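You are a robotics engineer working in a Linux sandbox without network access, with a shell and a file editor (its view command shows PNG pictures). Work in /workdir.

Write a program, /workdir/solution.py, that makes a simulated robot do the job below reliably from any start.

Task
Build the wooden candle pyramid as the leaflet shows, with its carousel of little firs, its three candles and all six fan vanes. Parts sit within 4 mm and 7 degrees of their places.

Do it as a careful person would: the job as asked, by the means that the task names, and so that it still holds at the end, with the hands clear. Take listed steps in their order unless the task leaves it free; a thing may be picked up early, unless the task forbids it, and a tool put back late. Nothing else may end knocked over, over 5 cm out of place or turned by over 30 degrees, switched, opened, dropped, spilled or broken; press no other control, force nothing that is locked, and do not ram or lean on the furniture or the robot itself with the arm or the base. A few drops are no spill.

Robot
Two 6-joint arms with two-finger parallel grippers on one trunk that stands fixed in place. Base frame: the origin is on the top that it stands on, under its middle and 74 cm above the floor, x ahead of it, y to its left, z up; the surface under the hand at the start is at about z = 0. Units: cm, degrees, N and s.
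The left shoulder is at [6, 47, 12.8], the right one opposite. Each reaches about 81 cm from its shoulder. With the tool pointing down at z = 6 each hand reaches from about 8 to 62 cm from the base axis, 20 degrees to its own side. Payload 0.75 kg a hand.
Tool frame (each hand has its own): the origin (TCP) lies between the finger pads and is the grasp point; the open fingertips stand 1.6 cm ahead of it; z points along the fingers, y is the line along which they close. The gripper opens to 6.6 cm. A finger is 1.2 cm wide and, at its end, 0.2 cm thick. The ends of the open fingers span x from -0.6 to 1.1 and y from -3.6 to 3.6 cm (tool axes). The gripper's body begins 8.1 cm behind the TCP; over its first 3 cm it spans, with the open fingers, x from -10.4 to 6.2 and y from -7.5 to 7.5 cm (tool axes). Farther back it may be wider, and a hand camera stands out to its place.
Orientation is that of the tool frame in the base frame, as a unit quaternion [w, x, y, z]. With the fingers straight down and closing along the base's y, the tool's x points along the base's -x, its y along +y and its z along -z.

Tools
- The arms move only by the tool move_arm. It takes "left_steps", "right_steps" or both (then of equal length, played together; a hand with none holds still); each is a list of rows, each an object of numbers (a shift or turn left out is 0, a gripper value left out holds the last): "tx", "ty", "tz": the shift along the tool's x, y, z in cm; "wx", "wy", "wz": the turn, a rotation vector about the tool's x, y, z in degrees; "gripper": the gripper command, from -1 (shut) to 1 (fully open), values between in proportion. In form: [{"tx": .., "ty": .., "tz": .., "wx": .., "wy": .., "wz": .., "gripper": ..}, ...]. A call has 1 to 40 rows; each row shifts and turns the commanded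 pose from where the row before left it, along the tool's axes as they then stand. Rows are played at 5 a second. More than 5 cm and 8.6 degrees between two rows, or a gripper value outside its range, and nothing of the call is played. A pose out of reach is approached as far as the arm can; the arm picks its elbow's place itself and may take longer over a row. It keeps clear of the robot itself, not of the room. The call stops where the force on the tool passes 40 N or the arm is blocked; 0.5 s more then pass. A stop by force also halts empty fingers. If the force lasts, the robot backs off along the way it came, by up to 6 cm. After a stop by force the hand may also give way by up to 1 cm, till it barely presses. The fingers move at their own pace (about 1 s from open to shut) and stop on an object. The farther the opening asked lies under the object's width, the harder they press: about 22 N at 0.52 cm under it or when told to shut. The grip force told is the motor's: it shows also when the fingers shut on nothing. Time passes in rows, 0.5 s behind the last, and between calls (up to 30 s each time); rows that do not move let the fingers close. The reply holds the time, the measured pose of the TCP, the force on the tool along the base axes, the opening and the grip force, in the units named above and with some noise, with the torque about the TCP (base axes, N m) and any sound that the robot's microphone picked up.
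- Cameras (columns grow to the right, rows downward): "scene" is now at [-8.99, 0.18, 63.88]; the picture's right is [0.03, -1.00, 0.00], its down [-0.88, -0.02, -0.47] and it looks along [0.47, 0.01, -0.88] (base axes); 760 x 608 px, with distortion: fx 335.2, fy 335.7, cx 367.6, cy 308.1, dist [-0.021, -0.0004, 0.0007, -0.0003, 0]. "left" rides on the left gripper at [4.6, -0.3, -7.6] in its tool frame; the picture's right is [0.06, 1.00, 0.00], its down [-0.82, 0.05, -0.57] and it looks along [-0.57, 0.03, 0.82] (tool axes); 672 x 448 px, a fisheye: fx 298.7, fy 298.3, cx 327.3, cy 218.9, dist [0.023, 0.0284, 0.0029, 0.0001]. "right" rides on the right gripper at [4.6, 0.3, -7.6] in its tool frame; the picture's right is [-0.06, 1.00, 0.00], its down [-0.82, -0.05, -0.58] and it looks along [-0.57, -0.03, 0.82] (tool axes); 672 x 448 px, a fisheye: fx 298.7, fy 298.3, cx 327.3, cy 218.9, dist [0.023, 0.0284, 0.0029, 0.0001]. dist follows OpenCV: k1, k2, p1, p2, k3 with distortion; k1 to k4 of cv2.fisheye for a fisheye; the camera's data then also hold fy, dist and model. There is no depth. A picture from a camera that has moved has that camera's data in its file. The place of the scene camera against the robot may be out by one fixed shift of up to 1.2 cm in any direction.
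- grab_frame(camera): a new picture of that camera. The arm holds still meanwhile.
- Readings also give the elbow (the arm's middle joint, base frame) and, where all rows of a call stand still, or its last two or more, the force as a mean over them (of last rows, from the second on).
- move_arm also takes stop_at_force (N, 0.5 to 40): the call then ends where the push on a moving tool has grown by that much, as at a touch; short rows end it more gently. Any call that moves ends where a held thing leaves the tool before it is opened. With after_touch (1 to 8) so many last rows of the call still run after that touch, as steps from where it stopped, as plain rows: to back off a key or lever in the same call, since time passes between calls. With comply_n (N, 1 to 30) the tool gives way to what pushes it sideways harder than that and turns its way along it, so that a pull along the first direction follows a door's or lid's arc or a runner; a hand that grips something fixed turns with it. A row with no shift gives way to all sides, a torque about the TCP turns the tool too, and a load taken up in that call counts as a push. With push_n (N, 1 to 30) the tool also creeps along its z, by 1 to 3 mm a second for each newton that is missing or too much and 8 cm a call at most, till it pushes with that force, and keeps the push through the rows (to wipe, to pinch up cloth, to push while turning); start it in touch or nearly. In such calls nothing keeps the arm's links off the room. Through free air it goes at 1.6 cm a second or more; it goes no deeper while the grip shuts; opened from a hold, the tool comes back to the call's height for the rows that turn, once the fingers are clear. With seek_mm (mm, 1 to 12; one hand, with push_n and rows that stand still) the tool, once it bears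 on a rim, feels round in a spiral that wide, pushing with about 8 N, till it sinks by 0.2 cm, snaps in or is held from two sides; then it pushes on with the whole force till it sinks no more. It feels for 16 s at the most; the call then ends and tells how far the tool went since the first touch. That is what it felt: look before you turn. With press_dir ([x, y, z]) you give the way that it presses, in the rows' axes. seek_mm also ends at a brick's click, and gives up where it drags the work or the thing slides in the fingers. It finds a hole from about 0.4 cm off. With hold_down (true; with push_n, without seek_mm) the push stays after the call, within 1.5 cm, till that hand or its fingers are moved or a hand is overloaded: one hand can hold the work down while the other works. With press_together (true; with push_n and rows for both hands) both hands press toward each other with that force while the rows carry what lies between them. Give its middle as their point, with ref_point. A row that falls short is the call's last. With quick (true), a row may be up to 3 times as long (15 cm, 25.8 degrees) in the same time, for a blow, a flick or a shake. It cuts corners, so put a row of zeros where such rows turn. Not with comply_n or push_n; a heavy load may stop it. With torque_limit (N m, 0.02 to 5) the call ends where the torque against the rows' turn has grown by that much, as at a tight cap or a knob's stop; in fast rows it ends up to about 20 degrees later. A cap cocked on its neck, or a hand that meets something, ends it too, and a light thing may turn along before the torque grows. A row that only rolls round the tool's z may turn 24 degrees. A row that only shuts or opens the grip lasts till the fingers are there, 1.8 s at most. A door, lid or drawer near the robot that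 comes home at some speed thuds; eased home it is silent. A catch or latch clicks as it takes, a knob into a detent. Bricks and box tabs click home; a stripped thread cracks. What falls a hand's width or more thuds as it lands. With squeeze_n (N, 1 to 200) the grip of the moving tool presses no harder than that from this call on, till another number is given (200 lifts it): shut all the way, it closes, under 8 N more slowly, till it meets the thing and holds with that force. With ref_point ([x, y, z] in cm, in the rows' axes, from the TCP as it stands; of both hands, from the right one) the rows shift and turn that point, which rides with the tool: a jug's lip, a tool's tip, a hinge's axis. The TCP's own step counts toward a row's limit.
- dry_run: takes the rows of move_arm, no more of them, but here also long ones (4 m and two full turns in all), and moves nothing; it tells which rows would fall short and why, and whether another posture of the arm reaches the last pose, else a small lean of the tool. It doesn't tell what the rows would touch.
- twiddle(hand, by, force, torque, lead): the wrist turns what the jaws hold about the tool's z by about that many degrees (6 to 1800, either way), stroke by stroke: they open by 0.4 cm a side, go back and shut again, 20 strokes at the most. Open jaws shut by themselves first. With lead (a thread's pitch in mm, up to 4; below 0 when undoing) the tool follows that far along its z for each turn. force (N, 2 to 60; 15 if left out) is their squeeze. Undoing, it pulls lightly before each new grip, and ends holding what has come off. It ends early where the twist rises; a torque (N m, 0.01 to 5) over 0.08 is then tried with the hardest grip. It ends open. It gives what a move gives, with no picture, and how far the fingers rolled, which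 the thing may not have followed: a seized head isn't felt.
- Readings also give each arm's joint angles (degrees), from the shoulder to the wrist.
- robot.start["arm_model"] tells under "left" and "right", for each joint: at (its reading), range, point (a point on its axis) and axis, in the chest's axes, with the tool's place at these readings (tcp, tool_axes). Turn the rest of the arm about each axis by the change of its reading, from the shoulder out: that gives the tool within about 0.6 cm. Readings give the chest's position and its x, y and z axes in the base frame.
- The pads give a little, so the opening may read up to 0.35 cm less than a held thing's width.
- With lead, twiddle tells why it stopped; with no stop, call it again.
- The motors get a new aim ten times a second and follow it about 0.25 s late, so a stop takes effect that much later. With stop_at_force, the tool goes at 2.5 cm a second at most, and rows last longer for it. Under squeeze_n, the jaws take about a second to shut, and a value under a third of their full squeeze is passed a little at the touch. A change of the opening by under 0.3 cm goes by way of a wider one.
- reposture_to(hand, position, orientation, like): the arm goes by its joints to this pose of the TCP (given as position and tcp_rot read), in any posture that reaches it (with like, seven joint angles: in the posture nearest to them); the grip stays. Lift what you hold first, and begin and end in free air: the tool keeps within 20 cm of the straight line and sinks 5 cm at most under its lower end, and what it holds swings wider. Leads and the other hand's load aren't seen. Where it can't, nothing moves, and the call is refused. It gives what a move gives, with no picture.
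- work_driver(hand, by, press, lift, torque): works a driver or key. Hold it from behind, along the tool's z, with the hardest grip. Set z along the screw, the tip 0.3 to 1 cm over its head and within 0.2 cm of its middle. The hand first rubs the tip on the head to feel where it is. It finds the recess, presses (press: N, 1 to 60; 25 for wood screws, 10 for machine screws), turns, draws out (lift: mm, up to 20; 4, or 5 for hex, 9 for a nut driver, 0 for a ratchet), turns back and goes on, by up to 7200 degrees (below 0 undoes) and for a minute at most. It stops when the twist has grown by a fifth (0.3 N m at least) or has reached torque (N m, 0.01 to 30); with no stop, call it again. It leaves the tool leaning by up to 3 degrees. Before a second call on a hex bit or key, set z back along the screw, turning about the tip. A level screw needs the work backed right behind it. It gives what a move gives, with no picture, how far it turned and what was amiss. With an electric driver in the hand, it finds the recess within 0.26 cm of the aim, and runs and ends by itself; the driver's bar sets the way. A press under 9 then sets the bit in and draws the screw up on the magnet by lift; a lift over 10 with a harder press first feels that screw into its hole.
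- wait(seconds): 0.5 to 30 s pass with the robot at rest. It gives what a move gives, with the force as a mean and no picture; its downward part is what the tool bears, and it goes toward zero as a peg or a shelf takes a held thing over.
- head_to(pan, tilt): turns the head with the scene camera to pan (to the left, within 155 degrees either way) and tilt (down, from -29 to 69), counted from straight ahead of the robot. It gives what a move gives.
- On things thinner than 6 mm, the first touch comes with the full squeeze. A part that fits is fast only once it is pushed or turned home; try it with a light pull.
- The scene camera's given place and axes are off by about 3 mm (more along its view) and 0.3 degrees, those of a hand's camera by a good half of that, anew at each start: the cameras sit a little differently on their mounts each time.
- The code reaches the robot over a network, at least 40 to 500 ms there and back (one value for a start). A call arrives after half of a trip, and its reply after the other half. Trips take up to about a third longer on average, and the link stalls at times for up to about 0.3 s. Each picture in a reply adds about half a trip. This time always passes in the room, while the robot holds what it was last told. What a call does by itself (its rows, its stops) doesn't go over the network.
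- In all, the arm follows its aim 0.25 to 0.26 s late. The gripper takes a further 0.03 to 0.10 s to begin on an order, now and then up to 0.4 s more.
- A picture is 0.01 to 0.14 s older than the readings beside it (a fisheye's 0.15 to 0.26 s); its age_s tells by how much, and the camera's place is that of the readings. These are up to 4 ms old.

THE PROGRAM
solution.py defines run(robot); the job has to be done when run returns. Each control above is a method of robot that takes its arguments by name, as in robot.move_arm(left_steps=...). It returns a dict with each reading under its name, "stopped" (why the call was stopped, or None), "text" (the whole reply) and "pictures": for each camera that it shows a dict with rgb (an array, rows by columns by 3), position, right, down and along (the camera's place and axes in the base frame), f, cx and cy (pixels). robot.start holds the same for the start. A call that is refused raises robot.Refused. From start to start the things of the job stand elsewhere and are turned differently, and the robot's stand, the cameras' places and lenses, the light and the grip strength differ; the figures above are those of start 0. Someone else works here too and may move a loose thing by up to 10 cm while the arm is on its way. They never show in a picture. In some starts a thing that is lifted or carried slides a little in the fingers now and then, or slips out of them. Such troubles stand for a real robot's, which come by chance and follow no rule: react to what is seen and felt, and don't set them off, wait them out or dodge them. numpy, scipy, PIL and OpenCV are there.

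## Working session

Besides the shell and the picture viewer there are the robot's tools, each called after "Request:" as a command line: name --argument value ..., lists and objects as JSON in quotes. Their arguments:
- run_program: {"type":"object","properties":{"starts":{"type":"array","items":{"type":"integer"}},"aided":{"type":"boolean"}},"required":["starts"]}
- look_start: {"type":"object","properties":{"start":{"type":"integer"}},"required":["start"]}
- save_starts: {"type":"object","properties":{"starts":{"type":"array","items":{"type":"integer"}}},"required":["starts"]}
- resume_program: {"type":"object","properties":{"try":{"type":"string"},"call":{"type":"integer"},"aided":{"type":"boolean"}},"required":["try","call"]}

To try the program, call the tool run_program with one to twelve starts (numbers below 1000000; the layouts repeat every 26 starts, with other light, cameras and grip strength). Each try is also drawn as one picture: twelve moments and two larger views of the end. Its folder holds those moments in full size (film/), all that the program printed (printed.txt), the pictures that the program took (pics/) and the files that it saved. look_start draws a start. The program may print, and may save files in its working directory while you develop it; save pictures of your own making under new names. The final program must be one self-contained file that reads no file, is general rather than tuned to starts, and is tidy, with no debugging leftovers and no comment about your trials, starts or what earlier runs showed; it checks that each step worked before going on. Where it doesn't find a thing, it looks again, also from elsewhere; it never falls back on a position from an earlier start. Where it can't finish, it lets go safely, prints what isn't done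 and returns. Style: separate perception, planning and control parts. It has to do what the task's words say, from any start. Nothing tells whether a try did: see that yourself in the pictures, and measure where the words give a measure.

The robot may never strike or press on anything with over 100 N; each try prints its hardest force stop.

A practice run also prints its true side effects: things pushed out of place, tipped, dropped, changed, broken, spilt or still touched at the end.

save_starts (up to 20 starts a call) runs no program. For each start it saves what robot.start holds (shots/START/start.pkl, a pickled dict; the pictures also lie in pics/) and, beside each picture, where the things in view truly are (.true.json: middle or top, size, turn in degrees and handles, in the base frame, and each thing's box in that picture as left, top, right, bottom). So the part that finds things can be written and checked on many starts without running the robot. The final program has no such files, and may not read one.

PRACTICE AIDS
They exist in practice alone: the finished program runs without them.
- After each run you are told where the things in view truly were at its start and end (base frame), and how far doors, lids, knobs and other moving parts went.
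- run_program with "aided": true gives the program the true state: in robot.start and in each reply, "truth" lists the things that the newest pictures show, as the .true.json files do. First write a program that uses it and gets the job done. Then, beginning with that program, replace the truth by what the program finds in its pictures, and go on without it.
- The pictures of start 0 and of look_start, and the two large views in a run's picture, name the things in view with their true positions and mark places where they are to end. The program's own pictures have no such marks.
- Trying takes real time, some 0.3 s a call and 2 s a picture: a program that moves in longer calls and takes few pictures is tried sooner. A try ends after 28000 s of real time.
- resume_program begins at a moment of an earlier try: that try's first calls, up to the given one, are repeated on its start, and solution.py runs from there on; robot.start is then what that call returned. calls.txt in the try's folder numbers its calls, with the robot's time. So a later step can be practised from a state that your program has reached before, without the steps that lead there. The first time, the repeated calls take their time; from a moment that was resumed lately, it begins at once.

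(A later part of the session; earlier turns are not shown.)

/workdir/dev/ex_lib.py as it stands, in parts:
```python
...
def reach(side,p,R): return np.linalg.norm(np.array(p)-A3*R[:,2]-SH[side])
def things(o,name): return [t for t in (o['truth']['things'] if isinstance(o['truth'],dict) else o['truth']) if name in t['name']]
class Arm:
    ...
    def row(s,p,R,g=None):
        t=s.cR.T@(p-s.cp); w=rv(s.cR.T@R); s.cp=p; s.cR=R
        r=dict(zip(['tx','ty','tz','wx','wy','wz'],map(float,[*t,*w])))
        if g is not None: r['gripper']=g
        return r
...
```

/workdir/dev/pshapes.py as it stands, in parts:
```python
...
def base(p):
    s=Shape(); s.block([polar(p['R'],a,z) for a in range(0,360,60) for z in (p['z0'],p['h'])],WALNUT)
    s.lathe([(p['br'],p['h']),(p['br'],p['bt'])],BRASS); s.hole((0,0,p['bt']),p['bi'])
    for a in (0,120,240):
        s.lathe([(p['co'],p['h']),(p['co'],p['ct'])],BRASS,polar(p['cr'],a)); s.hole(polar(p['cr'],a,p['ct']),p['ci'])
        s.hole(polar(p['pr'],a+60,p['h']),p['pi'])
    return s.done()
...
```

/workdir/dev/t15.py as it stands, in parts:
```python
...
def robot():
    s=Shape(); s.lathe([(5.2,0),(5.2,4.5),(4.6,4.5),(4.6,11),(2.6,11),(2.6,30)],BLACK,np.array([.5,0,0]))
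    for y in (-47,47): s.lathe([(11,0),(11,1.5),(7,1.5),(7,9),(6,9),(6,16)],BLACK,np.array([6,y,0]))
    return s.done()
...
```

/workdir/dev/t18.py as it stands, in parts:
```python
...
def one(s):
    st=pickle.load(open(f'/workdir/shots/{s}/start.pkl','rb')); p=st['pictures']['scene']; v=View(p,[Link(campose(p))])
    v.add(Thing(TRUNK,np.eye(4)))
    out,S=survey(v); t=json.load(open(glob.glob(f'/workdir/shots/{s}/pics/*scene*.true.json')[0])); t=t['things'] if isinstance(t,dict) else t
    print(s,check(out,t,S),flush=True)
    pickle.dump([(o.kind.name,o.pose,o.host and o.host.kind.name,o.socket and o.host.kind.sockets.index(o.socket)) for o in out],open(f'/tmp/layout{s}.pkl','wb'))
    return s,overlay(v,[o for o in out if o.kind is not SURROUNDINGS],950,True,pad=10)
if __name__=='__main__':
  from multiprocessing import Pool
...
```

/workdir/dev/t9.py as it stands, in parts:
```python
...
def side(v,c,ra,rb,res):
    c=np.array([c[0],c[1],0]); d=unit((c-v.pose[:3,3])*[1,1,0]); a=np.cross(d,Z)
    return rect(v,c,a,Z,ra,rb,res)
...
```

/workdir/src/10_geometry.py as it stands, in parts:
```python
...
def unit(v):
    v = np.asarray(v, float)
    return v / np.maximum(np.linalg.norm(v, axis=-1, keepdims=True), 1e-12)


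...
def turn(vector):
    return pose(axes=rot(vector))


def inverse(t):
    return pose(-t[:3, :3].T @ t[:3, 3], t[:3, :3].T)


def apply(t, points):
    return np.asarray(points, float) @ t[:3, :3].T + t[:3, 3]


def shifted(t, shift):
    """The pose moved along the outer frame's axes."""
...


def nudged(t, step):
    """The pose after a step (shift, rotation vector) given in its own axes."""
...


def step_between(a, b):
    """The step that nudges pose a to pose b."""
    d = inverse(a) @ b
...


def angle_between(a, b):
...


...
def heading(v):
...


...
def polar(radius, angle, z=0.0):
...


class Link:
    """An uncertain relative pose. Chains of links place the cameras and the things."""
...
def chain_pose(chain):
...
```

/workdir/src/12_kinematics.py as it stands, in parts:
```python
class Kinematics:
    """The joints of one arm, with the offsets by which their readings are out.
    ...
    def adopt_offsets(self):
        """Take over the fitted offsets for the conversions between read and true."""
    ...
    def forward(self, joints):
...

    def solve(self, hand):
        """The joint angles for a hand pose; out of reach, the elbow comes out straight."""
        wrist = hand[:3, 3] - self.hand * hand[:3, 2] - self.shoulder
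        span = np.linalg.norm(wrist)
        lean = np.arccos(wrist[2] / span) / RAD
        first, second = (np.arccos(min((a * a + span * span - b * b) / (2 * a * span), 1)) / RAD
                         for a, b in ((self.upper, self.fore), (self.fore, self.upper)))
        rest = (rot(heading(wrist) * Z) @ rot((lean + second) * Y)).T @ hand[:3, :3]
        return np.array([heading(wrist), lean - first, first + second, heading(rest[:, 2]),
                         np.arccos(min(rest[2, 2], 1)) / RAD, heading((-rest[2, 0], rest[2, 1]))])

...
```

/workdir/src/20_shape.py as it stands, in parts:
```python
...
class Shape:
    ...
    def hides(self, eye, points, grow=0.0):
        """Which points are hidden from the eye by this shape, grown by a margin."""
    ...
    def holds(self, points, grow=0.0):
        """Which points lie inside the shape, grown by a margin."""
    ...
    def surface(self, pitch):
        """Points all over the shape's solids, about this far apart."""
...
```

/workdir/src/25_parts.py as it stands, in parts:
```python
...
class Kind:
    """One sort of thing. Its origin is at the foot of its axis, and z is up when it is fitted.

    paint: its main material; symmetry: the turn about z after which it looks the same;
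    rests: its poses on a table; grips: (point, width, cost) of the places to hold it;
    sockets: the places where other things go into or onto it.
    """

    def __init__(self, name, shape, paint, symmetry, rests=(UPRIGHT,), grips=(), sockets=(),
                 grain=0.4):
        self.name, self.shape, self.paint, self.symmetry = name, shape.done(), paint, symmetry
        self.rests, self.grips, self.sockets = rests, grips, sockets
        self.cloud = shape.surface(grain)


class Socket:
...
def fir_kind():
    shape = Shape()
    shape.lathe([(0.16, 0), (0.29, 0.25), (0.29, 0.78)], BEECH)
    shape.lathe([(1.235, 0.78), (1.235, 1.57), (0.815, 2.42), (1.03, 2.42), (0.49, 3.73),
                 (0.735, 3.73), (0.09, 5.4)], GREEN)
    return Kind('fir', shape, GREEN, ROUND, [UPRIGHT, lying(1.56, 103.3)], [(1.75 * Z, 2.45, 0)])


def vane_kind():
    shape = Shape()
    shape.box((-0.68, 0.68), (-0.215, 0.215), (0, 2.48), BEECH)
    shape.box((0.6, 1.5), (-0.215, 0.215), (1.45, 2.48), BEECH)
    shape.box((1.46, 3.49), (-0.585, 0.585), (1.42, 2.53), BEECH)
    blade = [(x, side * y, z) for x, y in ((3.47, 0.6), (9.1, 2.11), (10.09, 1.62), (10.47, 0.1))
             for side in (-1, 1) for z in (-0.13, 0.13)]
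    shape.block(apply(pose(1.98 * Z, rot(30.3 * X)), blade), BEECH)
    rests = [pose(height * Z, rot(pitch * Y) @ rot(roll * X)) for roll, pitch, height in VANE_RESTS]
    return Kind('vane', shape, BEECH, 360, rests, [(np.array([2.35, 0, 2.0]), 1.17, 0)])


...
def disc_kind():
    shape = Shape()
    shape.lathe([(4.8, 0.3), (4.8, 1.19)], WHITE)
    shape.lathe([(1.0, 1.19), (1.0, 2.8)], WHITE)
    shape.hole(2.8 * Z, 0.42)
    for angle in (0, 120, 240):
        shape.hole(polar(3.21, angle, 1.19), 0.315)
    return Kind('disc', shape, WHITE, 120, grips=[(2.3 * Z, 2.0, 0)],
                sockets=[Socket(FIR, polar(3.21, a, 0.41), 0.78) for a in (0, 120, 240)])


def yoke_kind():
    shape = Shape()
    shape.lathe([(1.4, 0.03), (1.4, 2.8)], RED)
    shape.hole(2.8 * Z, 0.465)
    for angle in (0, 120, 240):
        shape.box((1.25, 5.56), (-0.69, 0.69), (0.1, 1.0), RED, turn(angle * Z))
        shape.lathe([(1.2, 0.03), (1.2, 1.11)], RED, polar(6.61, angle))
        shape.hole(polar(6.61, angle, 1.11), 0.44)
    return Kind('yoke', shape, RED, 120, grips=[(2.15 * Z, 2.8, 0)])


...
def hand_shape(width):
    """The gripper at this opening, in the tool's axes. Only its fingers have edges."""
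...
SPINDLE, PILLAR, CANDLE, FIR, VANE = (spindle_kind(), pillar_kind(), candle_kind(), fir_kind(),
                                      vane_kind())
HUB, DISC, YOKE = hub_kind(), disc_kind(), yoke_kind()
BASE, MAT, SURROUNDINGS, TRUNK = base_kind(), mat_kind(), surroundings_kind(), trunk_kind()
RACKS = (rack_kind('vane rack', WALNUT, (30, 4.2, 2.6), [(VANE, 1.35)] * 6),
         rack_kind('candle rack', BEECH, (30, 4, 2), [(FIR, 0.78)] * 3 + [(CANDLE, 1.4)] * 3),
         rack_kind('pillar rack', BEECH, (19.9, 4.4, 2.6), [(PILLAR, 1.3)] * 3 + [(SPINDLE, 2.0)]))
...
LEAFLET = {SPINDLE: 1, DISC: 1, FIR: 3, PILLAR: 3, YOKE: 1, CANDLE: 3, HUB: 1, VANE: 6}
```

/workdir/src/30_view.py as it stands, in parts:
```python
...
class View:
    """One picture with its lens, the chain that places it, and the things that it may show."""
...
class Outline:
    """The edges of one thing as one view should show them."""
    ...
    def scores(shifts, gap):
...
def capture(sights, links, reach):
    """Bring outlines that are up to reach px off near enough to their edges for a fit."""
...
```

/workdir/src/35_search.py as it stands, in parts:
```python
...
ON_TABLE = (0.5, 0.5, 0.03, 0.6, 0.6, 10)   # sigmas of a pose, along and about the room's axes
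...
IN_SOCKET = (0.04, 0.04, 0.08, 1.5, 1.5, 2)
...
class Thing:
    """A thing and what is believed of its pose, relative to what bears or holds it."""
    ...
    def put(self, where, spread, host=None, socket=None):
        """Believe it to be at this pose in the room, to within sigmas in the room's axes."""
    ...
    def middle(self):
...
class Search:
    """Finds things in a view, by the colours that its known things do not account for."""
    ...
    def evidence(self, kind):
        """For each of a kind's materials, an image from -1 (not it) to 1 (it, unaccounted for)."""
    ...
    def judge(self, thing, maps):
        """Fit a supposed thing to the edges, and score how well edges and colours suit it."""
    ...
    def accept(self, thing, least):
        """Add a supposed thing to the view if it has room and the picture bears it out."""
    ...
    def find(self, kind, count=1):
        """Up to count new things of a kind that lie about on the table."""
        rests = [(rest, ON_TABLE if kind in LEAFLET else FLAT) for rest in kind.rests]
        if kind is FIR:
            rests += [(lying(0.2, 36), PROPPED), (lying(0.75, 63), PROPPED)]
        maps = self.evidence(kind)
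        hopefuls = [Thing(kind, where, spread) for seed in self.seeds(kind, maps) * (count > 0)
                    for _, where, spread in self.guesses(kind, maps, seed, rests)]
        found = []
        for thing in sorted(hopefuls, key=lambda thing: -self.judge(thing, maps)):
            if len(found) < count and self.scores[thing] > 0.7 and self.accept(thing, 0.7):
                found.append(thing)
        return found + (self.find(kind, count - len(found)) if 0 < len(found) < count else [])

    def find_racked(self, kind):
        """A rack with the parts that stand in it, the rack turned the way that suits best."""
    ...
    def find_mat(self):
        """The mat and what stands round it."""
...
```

View /tmp/a.png

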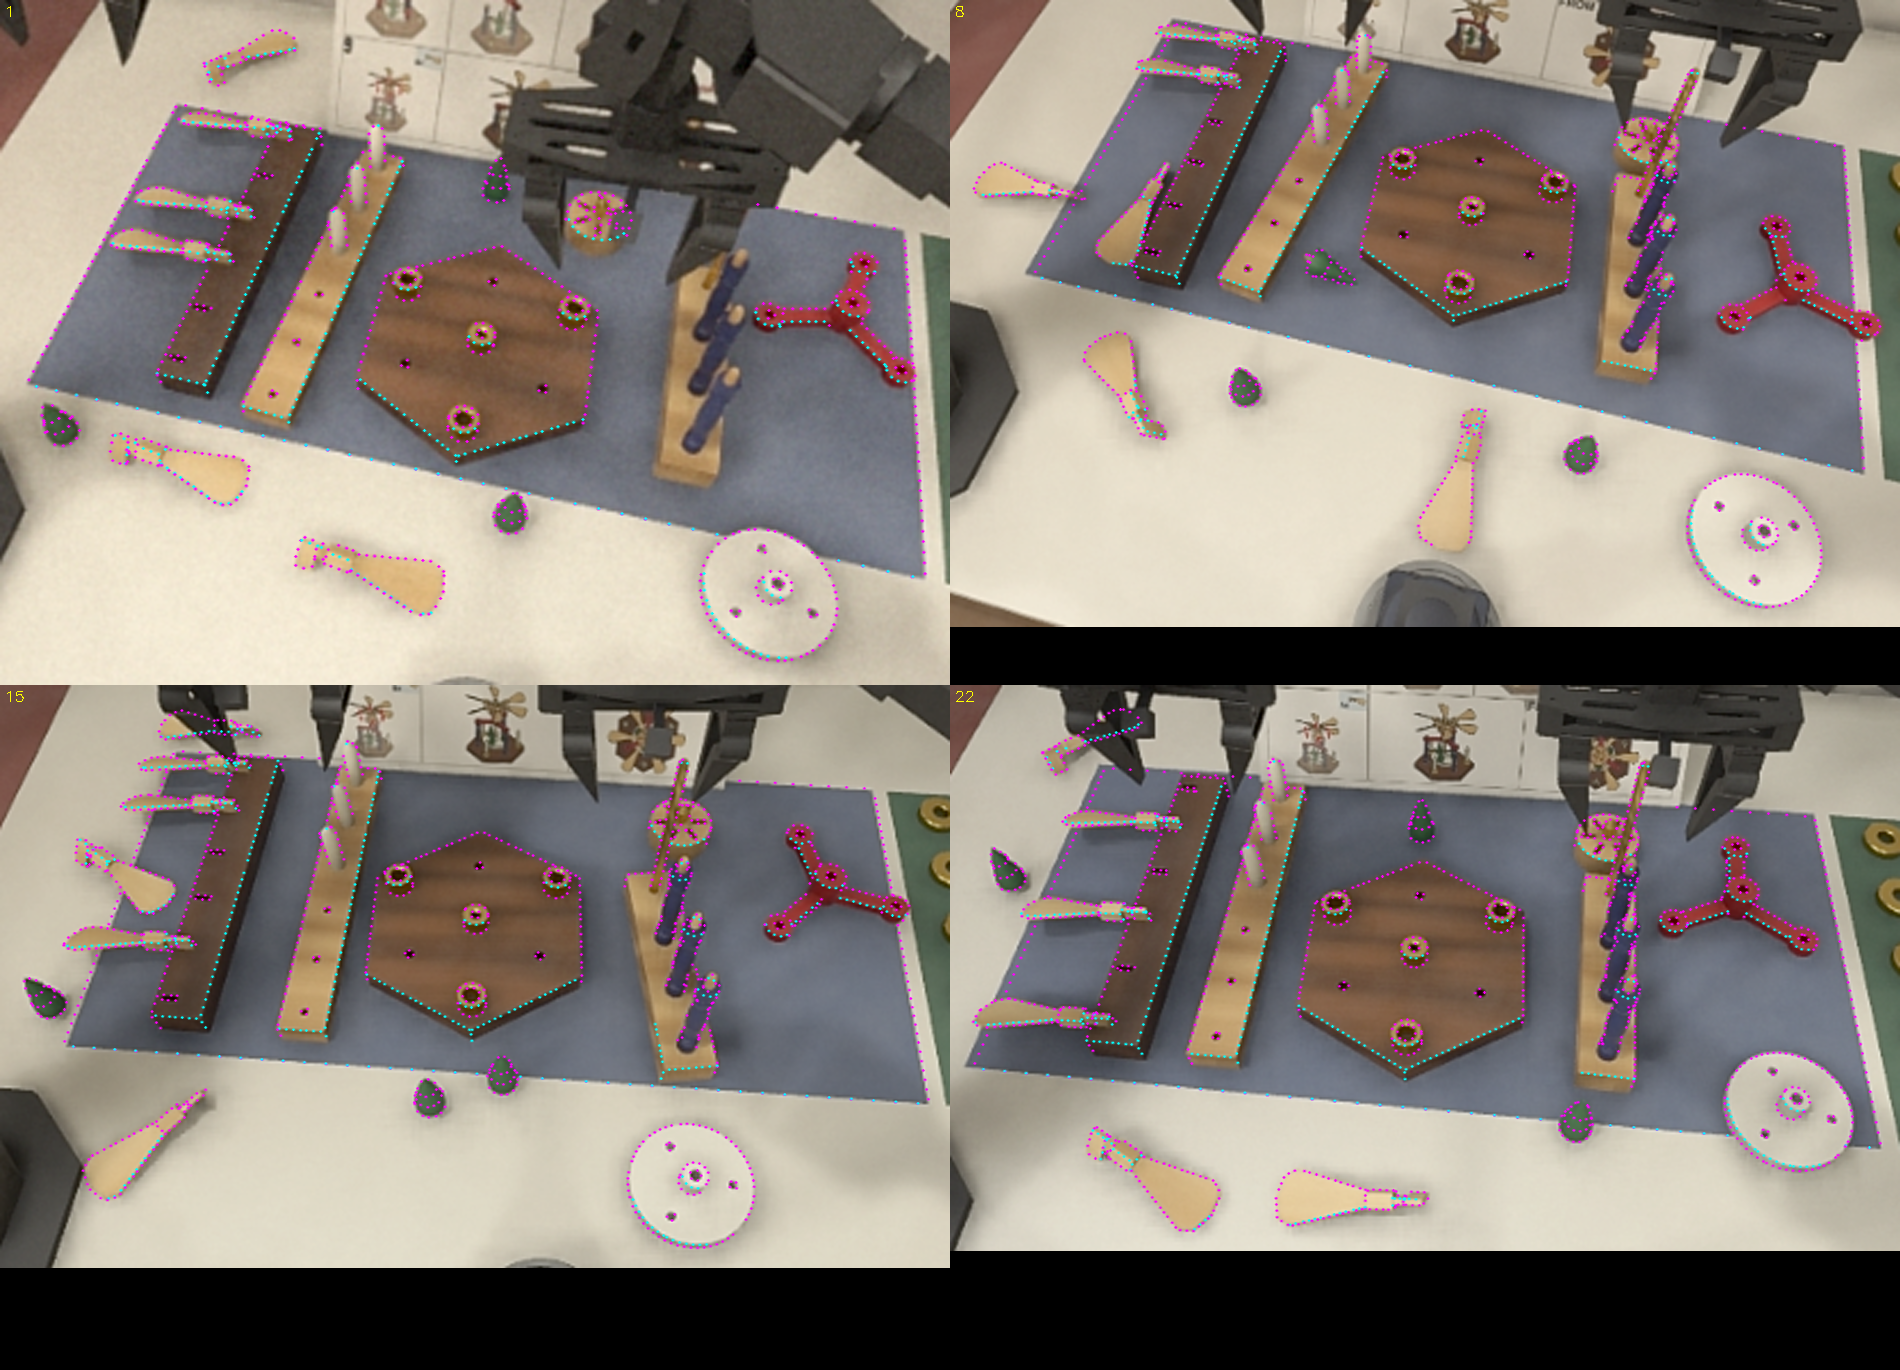

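```bash
cd /workdir/src; python - <<'E'
s=open('35_search.py').read()
s=s.replace('''        found = []
        for thing in sorted(hopefuls''','''        found, least = [], 0.35 if kind in RACKS else 0.7
        for thing in sorted(hopefuls''').replace("self.scores[thing] > 0.7 and self.accept(thing, 0.7)","self.scores[thing] > least and self.accept(thing, least)")
open('35_search.py','w').write(s)
s=open('12_kinematics.py').read()
s='\n\n'+s[:s.index('    def solve(self')]+'''    def solve(self, hands):
        """The joint angles for one or many hand poses; out of reach, the elbow is straight."""
        wrist = hands[..., :3, 3] - self.hand * hands[..., :3, 2] - self.shoulder
        span = np.linalg.norm(wrist, axis=-1)
        azimuth, lean = np.arctan2(wrist[..., 1], wrist[..., 0]), np.arccos(wrist[..., 2] / span)
        first, second = (np.arccos(np.clip((a * a + span ** 2 - b * b) / (2 * a * span), -1, 1))
                         for a, b in ((self.upper, self.fore), (self.fore, self.upper)))
        across = np.stack([-np.sin(azimuth), np.cos(azimuth), 0 * azimuth], -1)
        slope = (lean + second)[..., None]
        along = np.sin(slope) * np.cross(across, Z) + np.cos(slope) * Z
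        rest = np.stack([np.cross(across, along), across, along], -2) @ hands[..., :3, :3]
        return np.stack([azimuth, lean - first, first + second,
                         np.arctan2(rest[..., 1, 2], rest[..., 0, 2]),
                         np.arccos(np.clip(rest[..., 2, 2], -1, 1)),
                         np.arctan2(rest[..., 2, 1], -rest[..., 2, 0])], -1) / RAD

    def slack(self, joints):
        """By how many degrees these true joint angles stay inside the limits."""
        return np.minimum(joints - self.bias - self.LOWEST, self.HIGHEST - joints + self.bias).min(-1)

    def limited(self, joints):
        return np.clip(joints, self.LOWEST + self.bias + 2, self.HIGHEST + self.bias - 2)

    def strain(self, hands):
        """A cost for awkward hand poses, infinite for those out of reach."""
        joints = self.solve(hands)
        slack = self.slack(joints)
        cost = (np.clip(1 - slack / 22, 0, 1) ** 2 + 0.3 * (joints[..., 3] / 90) ** 2
                + 0.2 * (joints[..., 5] / 170) ** 2)
        return np.where(slack > 0, cost, np.inf)
'''
open('12_kinematics.py','w').write(s)
E
cat > 40_world.py <<'E'
# ======================================================================================
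# Perception 5: the world as the cameras have shown it
# ======================================================================================

TRIM_SPREAD = (0.15, 0.15, 0.15, 0.3, 0.3, 0.3)     # what calibration leaves of a hand's error
SEEN = 0.3                                          # the least support of a thing that is there


def camera_pose(picture):
    axes = np.column_stack([picture['right'], picture['down'], picture['along']])
    return pose(picture['position'], Rotation.from_matrix(axes).as_matrix())


def lineage(thing):
    """A thing and the things that bear it."""
    return [thing] + lineage(thing.host) if isinstance(thing, Thing) else []


class World:
    """All known things, and how far the pyramid has got."""

    def __init__(self):
        self.things = [Thing(TRUNK, np.eye(4))]

    def of(self, *kinds):
        return [thing for thing in self.things if thing.kind in kinds]

    def built(self, *kinds):
        return [thing for thing in self.of(*kinds) if lineage(thing)[-1].kind is BASE]

    def spare(self, *kinds):
        return [thing for thing in self.of(*kinds) if thing not in self.built(*kinds)]

    def vacancies(self, kind, hosts=None):
        """The empty sockets for a kind, as (host, socket); in the pyramid if no hosts are given."""
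        return [(host, socket) for host in hosts or self.built(BASE, *LEAFLET)
                for socket in host.kind.sockets if socket.kind is kind
                and not any(thing.socket is socket for thing in self.things)]

    def missing(self, kind):
        return LEAFLET.get(kind, 1) - len(self.of(kind))

    def forget(self, thing):
        self.things = [other for other in self.things if thing not in lineage(other)]


class Eyes:
    """Takes pictures and keeps the world up to date with them."""

    def __init__(self, robot, arms, world):
        self.robot, self.arms, self.world = robot, arms, world
        self.head_error = Link(np.eye(4), (0.7, 0.7, 0.7, 0.3, 0.3, 0.3))

    def look(self, arm=None):
        """A new view from an arm's camera, or from the head's."""
        name = arm.side if arm else 'scene'
        picture = self.robot.grab_frame(camera=name)['pictures'][name]
        if arm:
            arm.note_camera(camera_pose(picture))
            view = View(picture, arm.chain + [arm.mount])
            view.trim = arm.trim
        else:
            view = View(picture, [Link(camera_pose(picture)), self.head_error])
            view.trim = self.head_error
        for thing in self.world.things + self.arms:
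            view.add(thing)
        return view

    def discover(self, view, kinds):
        """Search a view for those things of these kinds that the world still lacks."""
        search = Search(view)
        for kind in (MAT, BASE, *RACKS, YOKE, HUB, FIR, VANE, PILLAR, SPINDLE, DISC, CANDLE):
            if kind in kinds and self.world.missing(kind) > 0:
                self.world.things += (search.find_mat() if kind is MAT else
                                      search.find_racked(kind) if kind in RACKS else
                                      search.find(kind, self.world.missing(kind)))

    def landmarks(self):
        return self.world.of(BASE, YOKE, HUB, MAT, *RACKS)

    def register(self, arm, views):
        """Fit an arm's camera mount and joint offsets to its views, of which the last is new."""
        view, offsets = views[-1], arm.kin.offsets
        sights = [(view, thing) for thing in self.landmarks()]
        if len(views) == 1:
            capture([(view, arm)], [arm.mount], 14)
            fit([(view, arm)], [arm.mount], (6, 4, 2))
        before, results = [link.pose for link in offsets], []
        for roll in (0, -4, 4, -8, 8) if len(views) == 1 else (0,):
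            for link, value in zip(offsets, before):
                link.pose = value
            offsets[5].pose = offsets[5].pose @ turn(roll * Z)
            capture(sights, offsets, 50 if len(views) == 1 else 26)
            fit(sights, offsets, (10, 6, 3))
            results.append((support(sights), [link.pose for link in offsets]))
        score, values = max(results, key=lambda result: result[0])
        for link, value in zip(offsets, values if score > 0.15 else before):
            link.pose = value
        return score > 0.15

    def calibrate(self, views):
        """Adjust the joints' offsets, the cameras and the landmarks to all these views at once."""
        links = [thing.link for thing in self.landmarks()] + [view.trim for view in views]
        sights = [(view, thing) for view in views for thing in self.landmarks()]
        for arm in self.arms:
            links += arm.kin.offsets + [arm.mount]
            sights += [(view, arm) for view in views if arm.mount in view.chain][:2]
        fit(sights, links, (4, 3, 2))
        for arm in self.arms:
            arm.kin.adopt_offsets()
        for thing in self.landmarks():
            thing.link.mean = thing.link.pose

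    def measure(self, views, things, reach=10):
        """Refine the poses of things, of what bears them and of the cameras; gives the support."""
        family = list(dict.fromkeys(member for thing in things for member in lineage(thing)))
        resting = [thing for thing in family if thing.host not in self.arms]
        for view in views:
            if resting:
                loose = [thing.link for thing in things if not thing.host and thing.kind is not BASE]
                capture([(view, thing) for thing in resting], [view.trim] + loose, reach)
                fit([(view, thing) for thing in resting], [view.trim] + loose, (5, 3))
        for thing in set(family) - set(resting):
            capture([(views[0], thing)], [thing.link], reach)
            fit([(views[0], thing)], [thing.link], (6, 4))
        fit(list(product(views, family)),
            [thing.link for thing in family] + [view.trim for view in views], (5, 3, 2))
        return [max(support([(view, thing)]) for view in views) for thing in things]

    def confirm(self, view, thing):
        """Find a spare part again in a close view, in whatever way it lies there."""
        del view.things[thing]
        search = Search(view)
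        view.add(thing)
        self.measure([view], [thing], 14)
        del view.things[thing]
        score = search.judge(thing, search.evidence(thing.kind))
        if not thing.socket and score < 1.35:
            for other in search.find(thing.kind):
                if search.scores[other] > score:
                    score = search.scores[other]
                    thing.put(other.pose, other.spread)
        view.add(thing)
        if score > 0.6:
            self.measure([view], [thing], 4)
        return score > 0.6 or bool(thing.socket) and support([(view, thing)]) > SEEN


def support(sights):
    """From 0 to 1: how well the pictures bear out these sights (view, thing) on the whole."""
    outlines = [Outline(*sight) for sight in sights]
    return sum(o.support() * len(o) for o in outlines) / max(sum(map(len, outlines)), 1)
E
cat > 50_plan.py <<'E'
# ======================================================================================
# Planning: free space, grasps, vantage points and routes
# ======================================================================================

STANDOFF = 4.0          # how far back along the fingers the hand waits before and after a grip
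HOVER = 1.5             # how far a carried part clears its socket or the table
OPEN = 6.6
SPINS = np.arange(0, 360, 10)
PITCHES = np.array([-50, -40, -30, -20, -10, 0, 10, 20, 30, 38, 45, 51, 56])


@lru_cache(maxsize=None)
def hand_probes(width):
    """Points on the hand, dense at the fingertips, and how many of them are on the tips."""
    coarse = hand_shape(width).surface(1.2)
    tips = FINGER_TIPS + np.sign(FINGER_TIPS[:, 1:2]) * (width / 2 - 1) * Y
    return np.vstack([tips, coarse[coarse[:, 2] <= -1.5]]), len(tips)


def arm_points(arm, joints, width):
    """Points on the hand and then on the forearm at these true joint angles."""
    stages = arm.kin.stages(joints)
    elbow = np.linalg.multi_dot(stages[:3])
    hand = elbow @ np.linalg.multi_dot(stages[3:])
    return np.vstack([apply(hand, hand_probes(round(width, 1))[0]), apply(elbow, FOREARM)])


FINGER_TIPS = np.array([point for point in hand_shape(2).surface(0.4) if point[2] > -1.5])
FOREARM = np.array([polar(3.2, a, z) for a in range(0, 360, 40) for z in range(-2, 31, 2)])


class Space:
    """The room that one arm has between the things, the table and the other arm."""

    def __init__(self, world, arms, arm, without=(), extra=()):
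        self.arm = arm
        clouds = [thing.cloud for thing in world.things
                  if thing not in without and thing.host is not arm and thing.kind is not MAT]
        clouds += [arm_points(other, other.joints, other.width) for other in arms
                   if other is not arm and other not in without]
        self.tree = cKDTree(np.vstack(clouds + list(extra)), balanced_tree=False)

    def gaps(self, points, most):
        return np.minimum(self.tree.query(points, distance_upper_bound=most)[0],
                          np.minimum(points[:, 2], most))

    def clearance(self, joints, width, most=3.0):
        """The gaps round the fingertips and round the rest of the arm."""
        gaps = self.gaps(arm_points(self.arm, joints, width), most + 0.5)
        tips = hand_probes(round(width, 1))[1]
        return gaps[:tips].min() - 0.08, gaps[tips:].min() - 0.5

    def crowding(self, stops):
        """A cost for passing these stops (hand pose, opening), infinite if one collides."""
        cost = 0
        for hand, width in stops:
            tips, body = self.clearance(self.arm.kin.solve(hand), width)
            if min(tips, body) < 0.1:
                return np.inf
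            cost = max(cost, 1.5 * max(1 - tips / 0.6, 0) ** 2 + 2 * max(1 - body / 2.2, 0) ** 2)
        return cost

    def route(self, goal, width, load=None):
        """Joint angles to pass on the way to a goal, with the points of a load; None if barred."""
        kin, start = self.arm.kin, self.arm.joints

        def room(joints):
            gaps = self.clearance(joints, width)
            if load is not None:
                gaps += (self.gaps(apply(kin.forward(joints), load), 3).min() - 0.1,)
            return min(gaps)

        ends = [(kin.forward(joints), room(joints)) for joints in (start, goal)]

        def free(a, b, margin):
            for joints in between(kin, a, b, 1.5, 5):
                place = kin.forward(joints)[:3, 3]
                needs = [min(0.7 * gap, gap - 0.1) + 0.15 * max(np.linalg.norm(place - end[:3, 3]) - 3, 0)
                         for end, gap in ends]
                if room(joints) < min(margin, *needs):
                    return False
            return True

        def exits(end, joints):
            """Postures above and behind an end of the route."""
            inward = unit((kin.shoulder - end[:3, 3]) * (1, 1, 0))
            shifts = [rise * Z + way for rise in (0, 4, 9, 15, 22)
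                      for way in (0 * Z, -6 * end[:3, 2], 8 * inward, 16 * inward)]
            return [joints] + [kin.limited(kin.solve(shifted(end, shift))) for shift in shifts[1:]]

        firsts, lasts = exits(ends[0][0], start), exits(ends[1][0], goal)
        pairs = sorted(product(range(len(firsts)), range(len(lasts))), key=lambda pair: (
            duration(kin, start, firsts[pair[0]]) + duration(kin, firsts[pair[0]], lasts[pair[1]])
            + duration(kin, lasts[pair[1]], goal) + 2 * np.count_nonzero(pair)))
        for margin in (2.5, 1.2):
            leaves = lru_cache(None)(lambda i: free(start, firsts[i], margin))
            arrives = lru_cache(None)(lambda j: free(goal, lasts[j], margin))
            for i, j in pairs:
                if leaves(i) and arrives(j) and free(lasts[j], firsts[i], margin):
                    return [firsts[i]] * (i > 0) + [lasts[j]] * (j > 0) + [goal]
        return None


def duration(kin, a, b, shift=4.2, angle=7.5):
    """How many steps of at most this shift and turn lead from one posture to another."""
    hands = [kin.forward(joints) for joints in np.linspace(a, b, 4)]
    steps = np.array([step_between(*pair) for pair in zip(hands, hands[1:])])
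    return max(3 * np.linalg.norm(steps[:, :3], axis=1).max() / shift,
               3 * np.linalg.norm(steps[:, 3:], axis=1).max() / angle, np.abs(b - a).max() / (1.5 * angle))


def between(kin, a, b, shift, angle):
    return np.linspace(a, b, int(np.ceil(duration(kin, a, b, shift, angle))) + 1)[1:]


def backed(hand, distance=STANDOFF):
    return hand @ pose(-distance * Z)


def approach_width(width):
    """The opening with which the fingers pass a part of this width."""
    return min(width + 1.3, OPEN)


def viewing_width(width):
    return min(width + 3.0, OPEN)


@lru_cache(maxsize=None)
def grasps_of(kind):
    """Hand poses in a part's axes and their costs, by grip, pitch and spin about its axis."""
    hands = np.array([[[pose(point, rot(spin * Z) @ rot((180 - pitch) * Y)) @ pose(-kind.pad)
                        for spin in SPINS] for pitch in PITCHES] for point, _, _ in kind.grips])
    costs = (np.array([cost for _, _, cost in kind.grips])[:, None, None]
             + 0.5 * ((PITCHES[:, None] - kind.pitch) / 50) ** 2
             + np.where((kind is VANE) & (SPINS % 180 > 0), np.inf, 0))
    return hands, costs


class Move:
    """Taking a part with one hand and setting it down: in a host's socket, or on the table."""

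    def __init__(self, arm, width, grasp, place, target, cost):
        self.arm, self.width, self.grasp, self.place, self.cost = arm, width, grasp, place, cost
        self.goal, self.host, self.socket = target
        self.travel = self.socket.travel if self.socket else 0


class Planner:
    def __init__(self, arms, world):
        self.arms, self.world = arms, world

    def space(self, arm, without=(), extra=()):
        return Space(self.world, self.arms, arm, without, extra)

    def targets(self, kind, hosts=None):
        return [(host.pose @ socket.pose, host, socket)
                for host, socket in self.world.vacancies(kind, hosts)]

    def best_move(self, part, targets, where=None):
        """The cheapest move of a part to any target (pose, host, socket); None if there is none."""
        moves = [self.move_by(arm, part, targets, part.pose if where is None else where)
                 for arm in self.arms if targets]
        return min(filter(None, moves), key=lambda move: move.cost, default=None)

    def move_by(self, arm, part, targets, where):
        kind, strain = part.kind, arm.kin.strain
        grasps, own_costs = grasps_of(kind)
        rise = (part.socket.travel if part.socket else 0) + HOVER
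        drops = [(socket.travel if socket else 0) + HOVER for _, _, socket in targets]
        hands = np.array([goal @ grasps for goal in [where] + [goal for goal, _, _ in targets]])
        costs = np.array([np.maximum.reduce([strain(h), strain(backed(h)), strain(pose(up * Z) @ h)])
                          for h, up in zip(hands, [rise] + drops)])
        costs[hands[..., 2, 2] > 0.1] = np.inf
        costs[0] += own_costs + 2 * hands[0][..., 2, 1] ** 2 * (kind is not VANE)
        if np.isinf(costs[0]).all() or np.isinf(costs[1:]).all():
            return None
        space = self.space(arm, [part, *self.arms])
        # Spins that differ by the part's symmetry hold it alike: one may serve at either end.
        alike = max(kind.symmetry // 10, 1)
        costs = costs.reshape(*costs.shape[:3], -1, alike)
        hands = hands.reshape(*costs.shape, 4, 4)
        checked = set()
        while True:
            totals = costs[0].min(2) + costs[1:].min((0, 3))
            if np.isinf(totals.min()):
                return None
            grip, pitch, spin = np.unravel_index(totals.argmin(), totals.shape)
            options = costs[:, grip, pitch, :, spin]
            end, turned = np.unravel_index(options[1:].argmin(), options[1:].shape)
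            pick, place = (0, grip, pitch, options[0].argmin(), spin), (end + 1, grip, pitch, turned, spin)
            width = kind.grips[grip][1]
            if {pick, place} <= checked:
                return Move(arm, width, inverse(where) @ hands[pick], hands[place], targets[end],
                            totals.min())
            if (grip, pitch, spin) not in checked:
                checked.add((grip, pitch, spin))
                body = apply(inverse(hands[pick]) @ where, kind.cloud)
                if hand_shape(width).holds(body[body[:, 2] < -1.5], 0.15).any():
                    costs[:, grip, pitch, :, spin] = np.inf
                continue
            index, up = (place, drops[end]) if pick in checked else (pick, rise)
            hand, passing = hands[index], approach_width(width)
            stops = [(hand, passing), (backed(hand, 1.5), passing),
                     (backed(hand), viewing_width(width) if index is pick else passing)]
            stops += [(shifted(hand, z * Z), width) for z in np.arange(up, 0.5, -3)]
            costs[index] += space.crowding(stops)
            checked.add(index)

    def vantages(self, arm, target, distances, pitches, rolls=(0,)):
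        """The reachable hand poses from which an arm's camera has a point in clear view."""
        outward = heading(target - arm.kin.shoulder)
        hands = np.array([
            pose(target, rot((outward + yaw) * Z) @ rot((180 - pitch) * Y) @ rot(roll * X))
            @ pose(-arm.mount.pose[:3, 3] - distance * unit((-0.26, 0, 1)))
            for yaw, pitch, roll, distance in product(range(-75, 76, 15), pitches, rolls, distances)])
        costs = arm.kin.strain(hands)
        return [(cost, hand) for cost, hand in zip(costs, hands) if cost < 0.8]

    def calibration_poses(self, arm, count):
        """Postures, as unlike as may be, in which the hand's camera sees the base."""
        space, target = self.space(arm), self.world.of(BASE)[0].middle
        options = [arm.kin.solve(hand) for _, hand
                   in self.vantages(arm, target, (28, 36), (0, 20, 40), (-15, 15))]
        options = [joints for joints in options
                   if abs(joints[3]) < 65 and min(space.clearance(joints, OPEN, 6)) > 5]
        chosen = sorted(options, key=lambda joints: np.abs(joints[[3, 5]]).sum())[:1]
        while len(chosen) < min(count, len(options)):
            chosen.append(max(options, key=lambda joints: min(
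                np.linalg.norm((joints - other) * (2, 2, 2, 1, 1, 0.5)) for other in chosen)))
        return sorted(chosen, key=lambda joints: joints[5])

    def watch_pose(self, helper, part, move):
        """Where the idle hand's camera sees a move's end from another side than the busy one."""
        worker, place = move.arm, move.place
        busy = [arm_points(worker, worker.kin.solve(hand), OPEN) for hand in (
            place, backed(place), shifted(place, (move.travel + HOVER) * Z), part.pose @ move.grasp,
            backed(part.pose @ move.grasp), shifted(part.pose @ move.grasp, 8 * Z))]
        space = self.space(helper, [worker], busy)
        lift = (move.travel + 0.4) * Z
        hovering = shifted(move.goal, lift)
        cloud = part.kind.cloud
        spots = apply(hovering, cloud[np.linalg.norm(cloud, axis=1) < 5][::12])
        spots = np.vstack([spots] + [hovering[:3, 3] + polar(1, a, -0.3) for a in range(0, 360, 20)])
        screens = [(thing.shape, inverse(thing.pose)) for thing in self.world.things
                   if thing is not part and thing.kind is not MAT]
        screens.append((hand_shape(move.width), inverse(shifted(place, lift))))
        target = hovering[:3, 3]
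        busy_ray = unit(target - apply(shifted(place, lift), worker.mount.pose[:3, 3]))
        options = []
        for cost, hand in self.vantages(helper, target, (18, 23, 29, 36), (25, 42, 58)) + [(-0.2, helper.pose)]:
            eye = apply(hand, helper.mount.pose[:3, 3])
            if angle_between(hand[:3, :3] @ (-0.26, 0, 1), target - eye) < 14:
                hidden = np.any([shape.hides(apply(back, eye), apply(back, spots))
                                 for shape, back in screens + [(hand_shape(OPEN), inverse(hand))]], axis=0)
                options.append((0.5 * cost + 2 * hidden.mean() + 1.5 * (unit(target - eye) @ busy_ray) ** 2
                                + np.linalg.norm(target - eye) / 25, hand))
        for _, hand in sorted(options, key=lambda option: option[0]):
            if min(space.clearance(helper.kin.solve(hand), OPEN, 4)) > 3.2:
                return hand
        return None
E
python - <<'E'
s=open('25_parts.py').read()
s=s.replace('''                 grain=0.4):
''','''                 grain=0.4, depth=0.6, pitch=35):
''').replace('''        self.cloud = shape.surface(grain)
''','''        self.cloud = shape.surface(grain)
        self.pad, self.pitch = np.array([0.33, 0, depth]), pitch
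''').replace('''    sockets: the places where other things go into or onto it.
''','''    depth: how far ahead of the TCP that point is held; pitch: the hand's best lean from
    the part's axis; sockets: the places where other things go into or onto it.
''')
s=s.replace("[(np.array([2.35, 0, 2.0]), 1.17, 0)])","[(np.array([2.35, 0, 2.0]), 1.17, 0)],\n                depth=0.95, pitch=0)")
s=s.replace("[(1.75 * Z, 2.45, 0)])","[(1.6 * Z, 2.45, 0)],\n                depth=1.25)")
s=s.replace("grips=[(2.3 * Z, 2.0, 0)],","grips=[(2.35 * Z, 2.0, 0)], depth=1.0, pitch=50,")
s=s.replace("grips=[(2.15 * Z, 2.8, 0)])","grips=[(2.2 * Z, 2.8, 0)], depth=0.9)")
open('25_parts.py','w').write(s)
E
cat > 60_arm.py <<'E'
# ======================================================================================
# Control 1: one arm
# ======================================================================================

JOINT_LAG = np.array([0.24, 0.45, 0.42, 0.3, 0.25, 0.3])    # friction holds a joint back by this
JOINT_NUDGE = np.array([0.4, 0.4, 0.4, 1.0, 1.0, 1.0])      # the least turn that a joint repeats well


class Setback(Exception):
    """A step did not work out and has to be planned anew."""


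class Arm:
    """One arm: what it reads, what it was last told, and its ways of moving."""

    halo = 0.12

    def __init__(self, robot, side):
        self.robot, self.side = robot, side
        start = robot.start
        self.kin = Kinematics(start['arm_model'][side], start['chest position'])
        self.trim = Link(np.eye(4), TRIM_SPREAD)
        self.note(start)
        self.aim = self.read
        self.sag = np.zeros(6)
        self.stated_mount = inverse(self.read) @ camera_pose(start['pictures'][side])
        self.mount = Link(self.stated_mount, (0.25, 0.25, 0.25, 0.35, 0.35, 0.35))

    def note(self, reply):
        axes = Rotation.from_quat(np.roll(reply[self.side + '_tcp_rot'], -1)).as_matrix()
        self.read = pose(reply[self.side + '_position'], axes)
        self.width = reply[self.side + '_gripper_width']
        self.force = np.array(reply[self.side + '_wrist_force'])

    def note_camera(self, stated):
        """Take the hand's pose from that of a new picture, which gets a trim of its own."""
        self.read = stated @ inverse(self.stated_mount)
        self.trim = Link(self.trim.pose, TRIM_SPREAD)
        self.trim.mean = np.eye(4)

    @property
    def joints(self):
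        return self.kin.solve(self.pose)

    @property
    def chain(self):
        return self.kin.chain(self.kin.solve(self.read)) + [self.trim]

    @property
    def pose(self):
        return chain_pose(self.chain)

    @property
    def shape(self):
        return hand_shape(round(self.width, 2))

    def readings_for(self, joints):
        """What the joints would read with the hand truly in this posture."""
        return self.kin.solve(self.kin.forward(joints) @ inverse(self.trim.pose)) - self.kin.bias

    def send(self, aims, width=None, **options):
        """Play one row for each aim, or more where a step is too long."""
        rows = []
        for aim in aims:
            step = step_between(self.aim, aim)
            pieces = int(max(np.linalg.norm(step[:3]) / 4.95, np.linalg.norm(step[3:]) / 8.5)) + 1
            for left in range(pieces, 0, -1):
                step = step_between(self.aim, aim) / left
                self.aim = nudged(self.aim, step)
                rows.append(dict(zip(('tx', 'ty', 'tz', 'wx', 'wy', 'wz'), step.round(5).tolist())))
        if width is not None:
            rows[0]['gripper'] = float(np.clip(2 * width / OPEN - 1, -1, 1))
        for first in range(0, len(rows), 40):
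            reply = self.robot.move_arm(**{self.side + '_steps': rows[first:first + 40]}, **options)
            self.note(reply)
            if reply['stopped']:
                self.aim = self.read
                break
        return reply

    def aims_for(self, path):
        """The aims that lead the joints along a path, each ahead by what friction takes."""
        here = self.kin.solve(self.read)
        lead = np.clip(self.kin.solve(self.aim) - here - self.sag, -JOINT_LAG, JOINT_LAG)
        aims = []
        for joints in map(self.readings_for, path):
            lead = np.clip(lead + 5 * (joints - here) * JOINT_LAG / JOINT_NUDGE, -JOINT_LAG, JOINT_LAG)
            aims.append(self.kin.forward(joints + lead + self.sag))
            here = joints
        return aims

    def follow(self, path, width=None, **options):
        """Move through free air along a path of true joint angles."""
        reply = self.send(self.aims_for(path), width, **options)
        here = self.kin.solve(self.read)
        lead = self.kin.solve(self.aim) - here
        if (np.abs(lead - self.sag) > JOINT_LAG + 1.5).any():
            self.aim, self.sag = self.read, np.zeros(6)
        return reply

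    def line(self, goal, pace=1.0, start=None):
        """The path of a straight move, at so many cm a row."""
        start = self.pose if start is None else start
        step = step_between(start, goal)
        count = int(max(np.linalg.norm(step[:3]), np.linalg.norm(step[3:]) / 5) / pace) + 1
        return [self.kin.solve(nudged(start, step * i / count)) for i in range(1, count + 1)]

    def travel(self, waypoints, width=None):
        """Swing by the joints through waypoints, easing in and out at each."""
        path, here = [], self.joints
        for joints in waypoints:
            cruise = max(int(np.ceil(duration(self.kin, here, joints) - 1.3)), 0)
            shares = np.cumsum([0.5] + [1] * cruise + [0.6, 0.2])
            path += [here + (joints - here) * share for share in shares / shares[-1]]
            here = joints
        self.trim = Link(np.eye(4), TRIM_SPREAD)
        reply = self.follow(path + [here], width)
        if reply['stopped'] or np.abs(self.joints - here).max() > 5:
            raise Setback(f'the {self.side} arm did not get there')

    def settle(self, goal, point, onward=-Z, within=0.06, rounds=4):
        """Bring a point of the hand exactly into line with where it is at a goal pose.

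        Joints that stick come to rest alike after like moves, so the same short approach is
        repeated with the last error taken off.
        """
        target = self.kin.solve(goal)
        ahead = self.kin.solve(shifted(goal, onward)) - target
        run_up = np.where(ahead < 0, -1, 1) * np.maximum(JOINT_NUDGE, 0.4 * np.abs(ahead))
        for _ in range(rounds):
            self.follow([target - share * run_up for share in (1, 1, 0.5, 0)])
            self.sag = np.clip(self.sag + 0.8 * (target - self.joints), -1.5, 1.5)
            miss = apply(goal, point) - apply(self.pose, point)
            if np.linalg.norm(np.cross(miss, onward)) < within and abs(miss @ onward) < 2 * within:
                break
        return miss

    def relax(self, width=None):
        """Stop pressing on anything, and then set the opening."""
        rest = self.kin.forward(self.kin.solve(self.read) + self.sag)
        self.send([rest])
        if width is not None:
            self.send([rest], width)

    def shut(self):
        self.send([self.aim], 0)
E
cd ../dev; cat > t20.py <<'E'
from load import *
KINDS={k.name:k for k in (*LEAFLET,*RACKS,BASE,MAT,SURROUNDINGS)}
class R: pass
def setup(s):
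    r=R(); r.start=pickle.load(open(f'/workdir/shots/{s}/start.pkl','rb')); arms=[Arm(r,'left'),Arm(r,'right')]; w=World()
    for a,y in zip(arms,(42,-36)): a.read=pose((25,y,27),rot(heading((19,y-a.kin.shoulder[1]))*Z)@rot(180*Y))
    for n,p,h,k in pickle.load(open(f'/tmp/layout{s}.pkl','rb')):
        host=w.of(KINDS[h])[0] if h else None
        w.things.append(Thing(KINDS[n],p,ON_TABLE,host,host.kind.sockets[k] if k is not None else None))
    t=json.load(open(glob.glob(f'/workdir/shots/{s}/pics/*scene*.true.json')[0])); t=t['things'] if isinstance(t,dict) else t
    if not w.of(HUB): w.things.append(Thing(HUB,pose([*t[4]['centre'][:2],0])))
    return arms,w
def one(s):
    arms,w=setup(s); P=Planner(arms,w); out=[]; t0=time.time()
    for k in LEAFLET:
        o=k.name[:3]+':'
        while w.spare(k):
            ms=[(P.best_move(p,P.targets(k)),p) for p in w.spare(k)]
            ok=[m for m in ms if m[0]]
            if ok:
                m,p=max(ok,key=lambda m:m[0].cost) if k is VANE else min(ok,key=lambda m:m[0].cost); p.put(m.goal,IN_SOCKET,m.host,m.socket)
                o+='%s%d%s '%(m.arm.side[0],round(np.degrees(np.arctan2(-m.place[2,0],-m.place[2,2]))),'(%.1f)'%m.cost if m.cost>2.5 else '')
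            else:
                p=ms[0][1]; o+='NONE%s '%p.middle[:2].astype(int); g,h,so=P.targets(k)[0]; p.put(g,IN_SOCKET,h,so)
        out.append(o)
    print(s,w.of(BASE)[0].middle[:2].astype(int),''.join(out),'%ds'%(time.time()-t0),flush=True)
if __name__=='__main__':
  from multiprocessing import Pool
  Pool(2).map(one,list(map(int,sys.argv[1:])) or range(26),1)
E
OMP_NUM_THREADS=1 python t18.py 1 9; time OMP_NUM_THREADS=1 python t20.py | sort -n
```

```text
9 ['hub:0', 'pillar rack~0.52', 'spindle~0.02']
1 ['spindle[42.7, -12.7] d0.8 tilt 0/1', 'candle~0.55', 'pillar rack~0.67', 'spindle~-0.39']
0 [34  6] spi:r30 dis:r56 fir:l38 l38 NONE[49  1] pil:l30 r30 l20 yok:r30 can:l30 l30 l10 hub:r38 van:l-10 l10 l10 NONE[14  7] NONE[23 42]  14s
1 [33  5] spi:r30 dis:r56 fir:l38 l38 r38 pil:l30 r30 l30 yok:r38 can:l30 l30 l10 hub:r30 van:l10 l10 l0 l0 l0 NONE[64 36]  17s
2 [36  5] spi:r30 dis:r56 fir:r38 l38 l45(3.4) pil:l30 r30 l30 yok:r30 can:l30 l30 l10 hub:r30 van:l10 l10 l20 NONE[15  5] NONE[49 42] NONE[61 37]  16s
3 [35  5] spi:r30 dis:r56 fir:r38 r38 l38 pil:l30 r30 l30 yok:r30 can:l30 l30 l10 hub:r30 van:l-10 l10 l-10 l10 l10 l20  17s
4 [28  6] spi:r30 dis:r51 fir:r45 l38 l38 pil:r30 l30 r30 yok:r38 can:l20 l30 l30 hub:r30 van:l10 l10 l0 l0 l10 l0  21s
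5 [41  6] spi:r30 dis:r56 fir:r38 l45 NONE[51 45] pil:l30 r30 l30 yok:r45 can:l30 l30 NONE[51 21] hub:r38 van:l10 l10 l30 NONE[21  9] NONE[20 42] NONE[65 39]  15s
6 [19  4] spi:r30 dis:r56 fir:l38 l38 l38 pil:l20 r30 l20 yok:r20 can:l30 l30 l20 hub:r10 van:l10 l10 l-10 l0 l0 NONE[37  4]  23s
7 [28 10] spi:r30 dis:r56 fir:r38 l38 l38(3.1) pil:r30 l30 l30 yok:r38 can:l30 l30 l-10 hub:l20 van:l10 l10 l-10 l0 l0 l0  25s
8 [36  4] spi:r30 dis:r56 fir:r38 l38 NONE[28 16] pil:l30 r30 l30 yok:r45 can:l30 l30 l10 hub:r30 van:l10 l10 NONE[13 29] NONE[12  1] NONE[30 47] NONE[29 35]  20s
9 [32  3] spi:r30 dis:r56 fir:r38 l-30 NONE[15 21] pil:r30 l30 r30 yok:r20 can:l30 l30 l10 hub:l30 van:l-10 l-10 l10 l10 l20 l-10  19s
10 [29  6] spi:r30 dis:r56 fir:r38 l45 r38 pil:r30 l30 l30 yok:r30 can:l30 l30 l0 hub:r30 van:l10(2.6) l-10 l0 l0 l10  32s
11 [24  6] spi:r30 dis:r51 fir:l38 l38 l45 pil:r30 l30 r20 yok:r20 can:l30 l30 l20 hub:r20 van:l10 l0 l0 l0 l0  24s
12 [37  5] spi:r30 dis:r56 fir:r38 r38 l38 pil:r30 l30 l30 yok:r38 can:l30 l30 l10 hub:r30 van:l10 l10 l20 l20 NONE[11 33] NONE[62 37]  21s
13 [32  3] spi:r30 dis:r56 fir:r38 l38 NONE[45 17] pil:l30 r30 r30 yok:r20 can:l30 l30 l10 hub:r20 van:l-10 l10 NONE[ 9 11] NONE[ 5 28] NONE[28 35] NONE[60 37]  23s
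14 [35  6] spi:r30 dis:l56 fir:l38 l38 NONE[27 14] pil:r30 l30 l38 yok:r38 can:l30 l30 l10 hub:r30 van:l10 l10 l10 l10 l10 l10  15s
15 [34  7] spi:r30 dis:r45 fir:r38 l38 l-20(3.2) pil:l30 r30 l30 yok:r45 can:l30 l30 l10 hub:r30 van:l-10(3.0) l10 l0 l-10 l0 l0  21s
16 [34  4] spi:r30 dis:r56 fir:l38 l38 NONE[29 17] pil:r30 r38 l30 yok:r30 can:l30 l30 l10 hub:l10 van:l-10 l-10 l10 l10 l20  20s
17 [34  5] spi:r30 dis:r56 fir:r38 r38 l38 pil:l30 l30 r30 yok:r30 can:l30 l30 l10 hub:r38 van:l-10 l-10 l10 l10 l20  22s
18 [31  5] spi:r30 dis:r56 fir:l45 l38 NONE[27 26] pil:l30 r30 r30 yok:r38 can:l20 l30 l20 hub:r38 van:l10 l0 l0 l10 l0 NONE[57 42]  15s
19 [26  6] spi:r30 dis:r56 fir:r38 l38 l45 pil:l30 r30 l30 yok:r30 can:l30 l30 l10 hub:r20 van:l-10 l0 l10 l0 l0 l10  20s
20 [40  7] spi:r30 dis:r56 fir:r38 l45 l45(2.8) pil:l30 r30 l30 yok:r45 can:l30 l30 l10 hub:r38 van:l10 l10 NONE[24  4] NONE[11 19] NONE[12 33] NONE[60 42]  16s
21 [33  5] spi:r30 dis:r45 fir:l38 l38 pil:l30 r30 l20 yok:r30 can:l30 l30 l10 hub:r30 van:l10 l10 l0 l20 NONE[14 11] NONE[38 43]  14s
22 [33  6] spi:r30 dis:r56 fir:r38 l38 r38 pil:l30 r30 l30 yok:r38 can:l30 l30 l10 hub:r30 van:l10 l10 l0 l0 l0 NONE[12  9]  20s
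23 [17  8] spi:r30 dis:r51 fir:l45 l45 l-30 pil:r30 l30 l30 yok:r20 can:l30 l20 l20 hub:l0 van:l-10 l0 l0 l0 l0 l0  24s
24 [33  9] spi:r30 dis:r45 fir:l38 l51 NONE[10 21] pil:l30 r30 l30 yok:r38 can:l30 l30 l0 hub:r38 van:l-10 l0 l0 NONE[15  9] NONE[ 7 26]  17s
25 [30 12] spi:r30 dis:r56 fir:l38 l38 l-50(4.4) pil:l30 r30 l20 yok:r45 can:l30 l30 l-10 hub:r38 van:l10 l0 l0 l0 NONE[54 44] NONE[48 10]  16s
real	4m26.888s
user	8m30.504s
sys	0m0.246s
```

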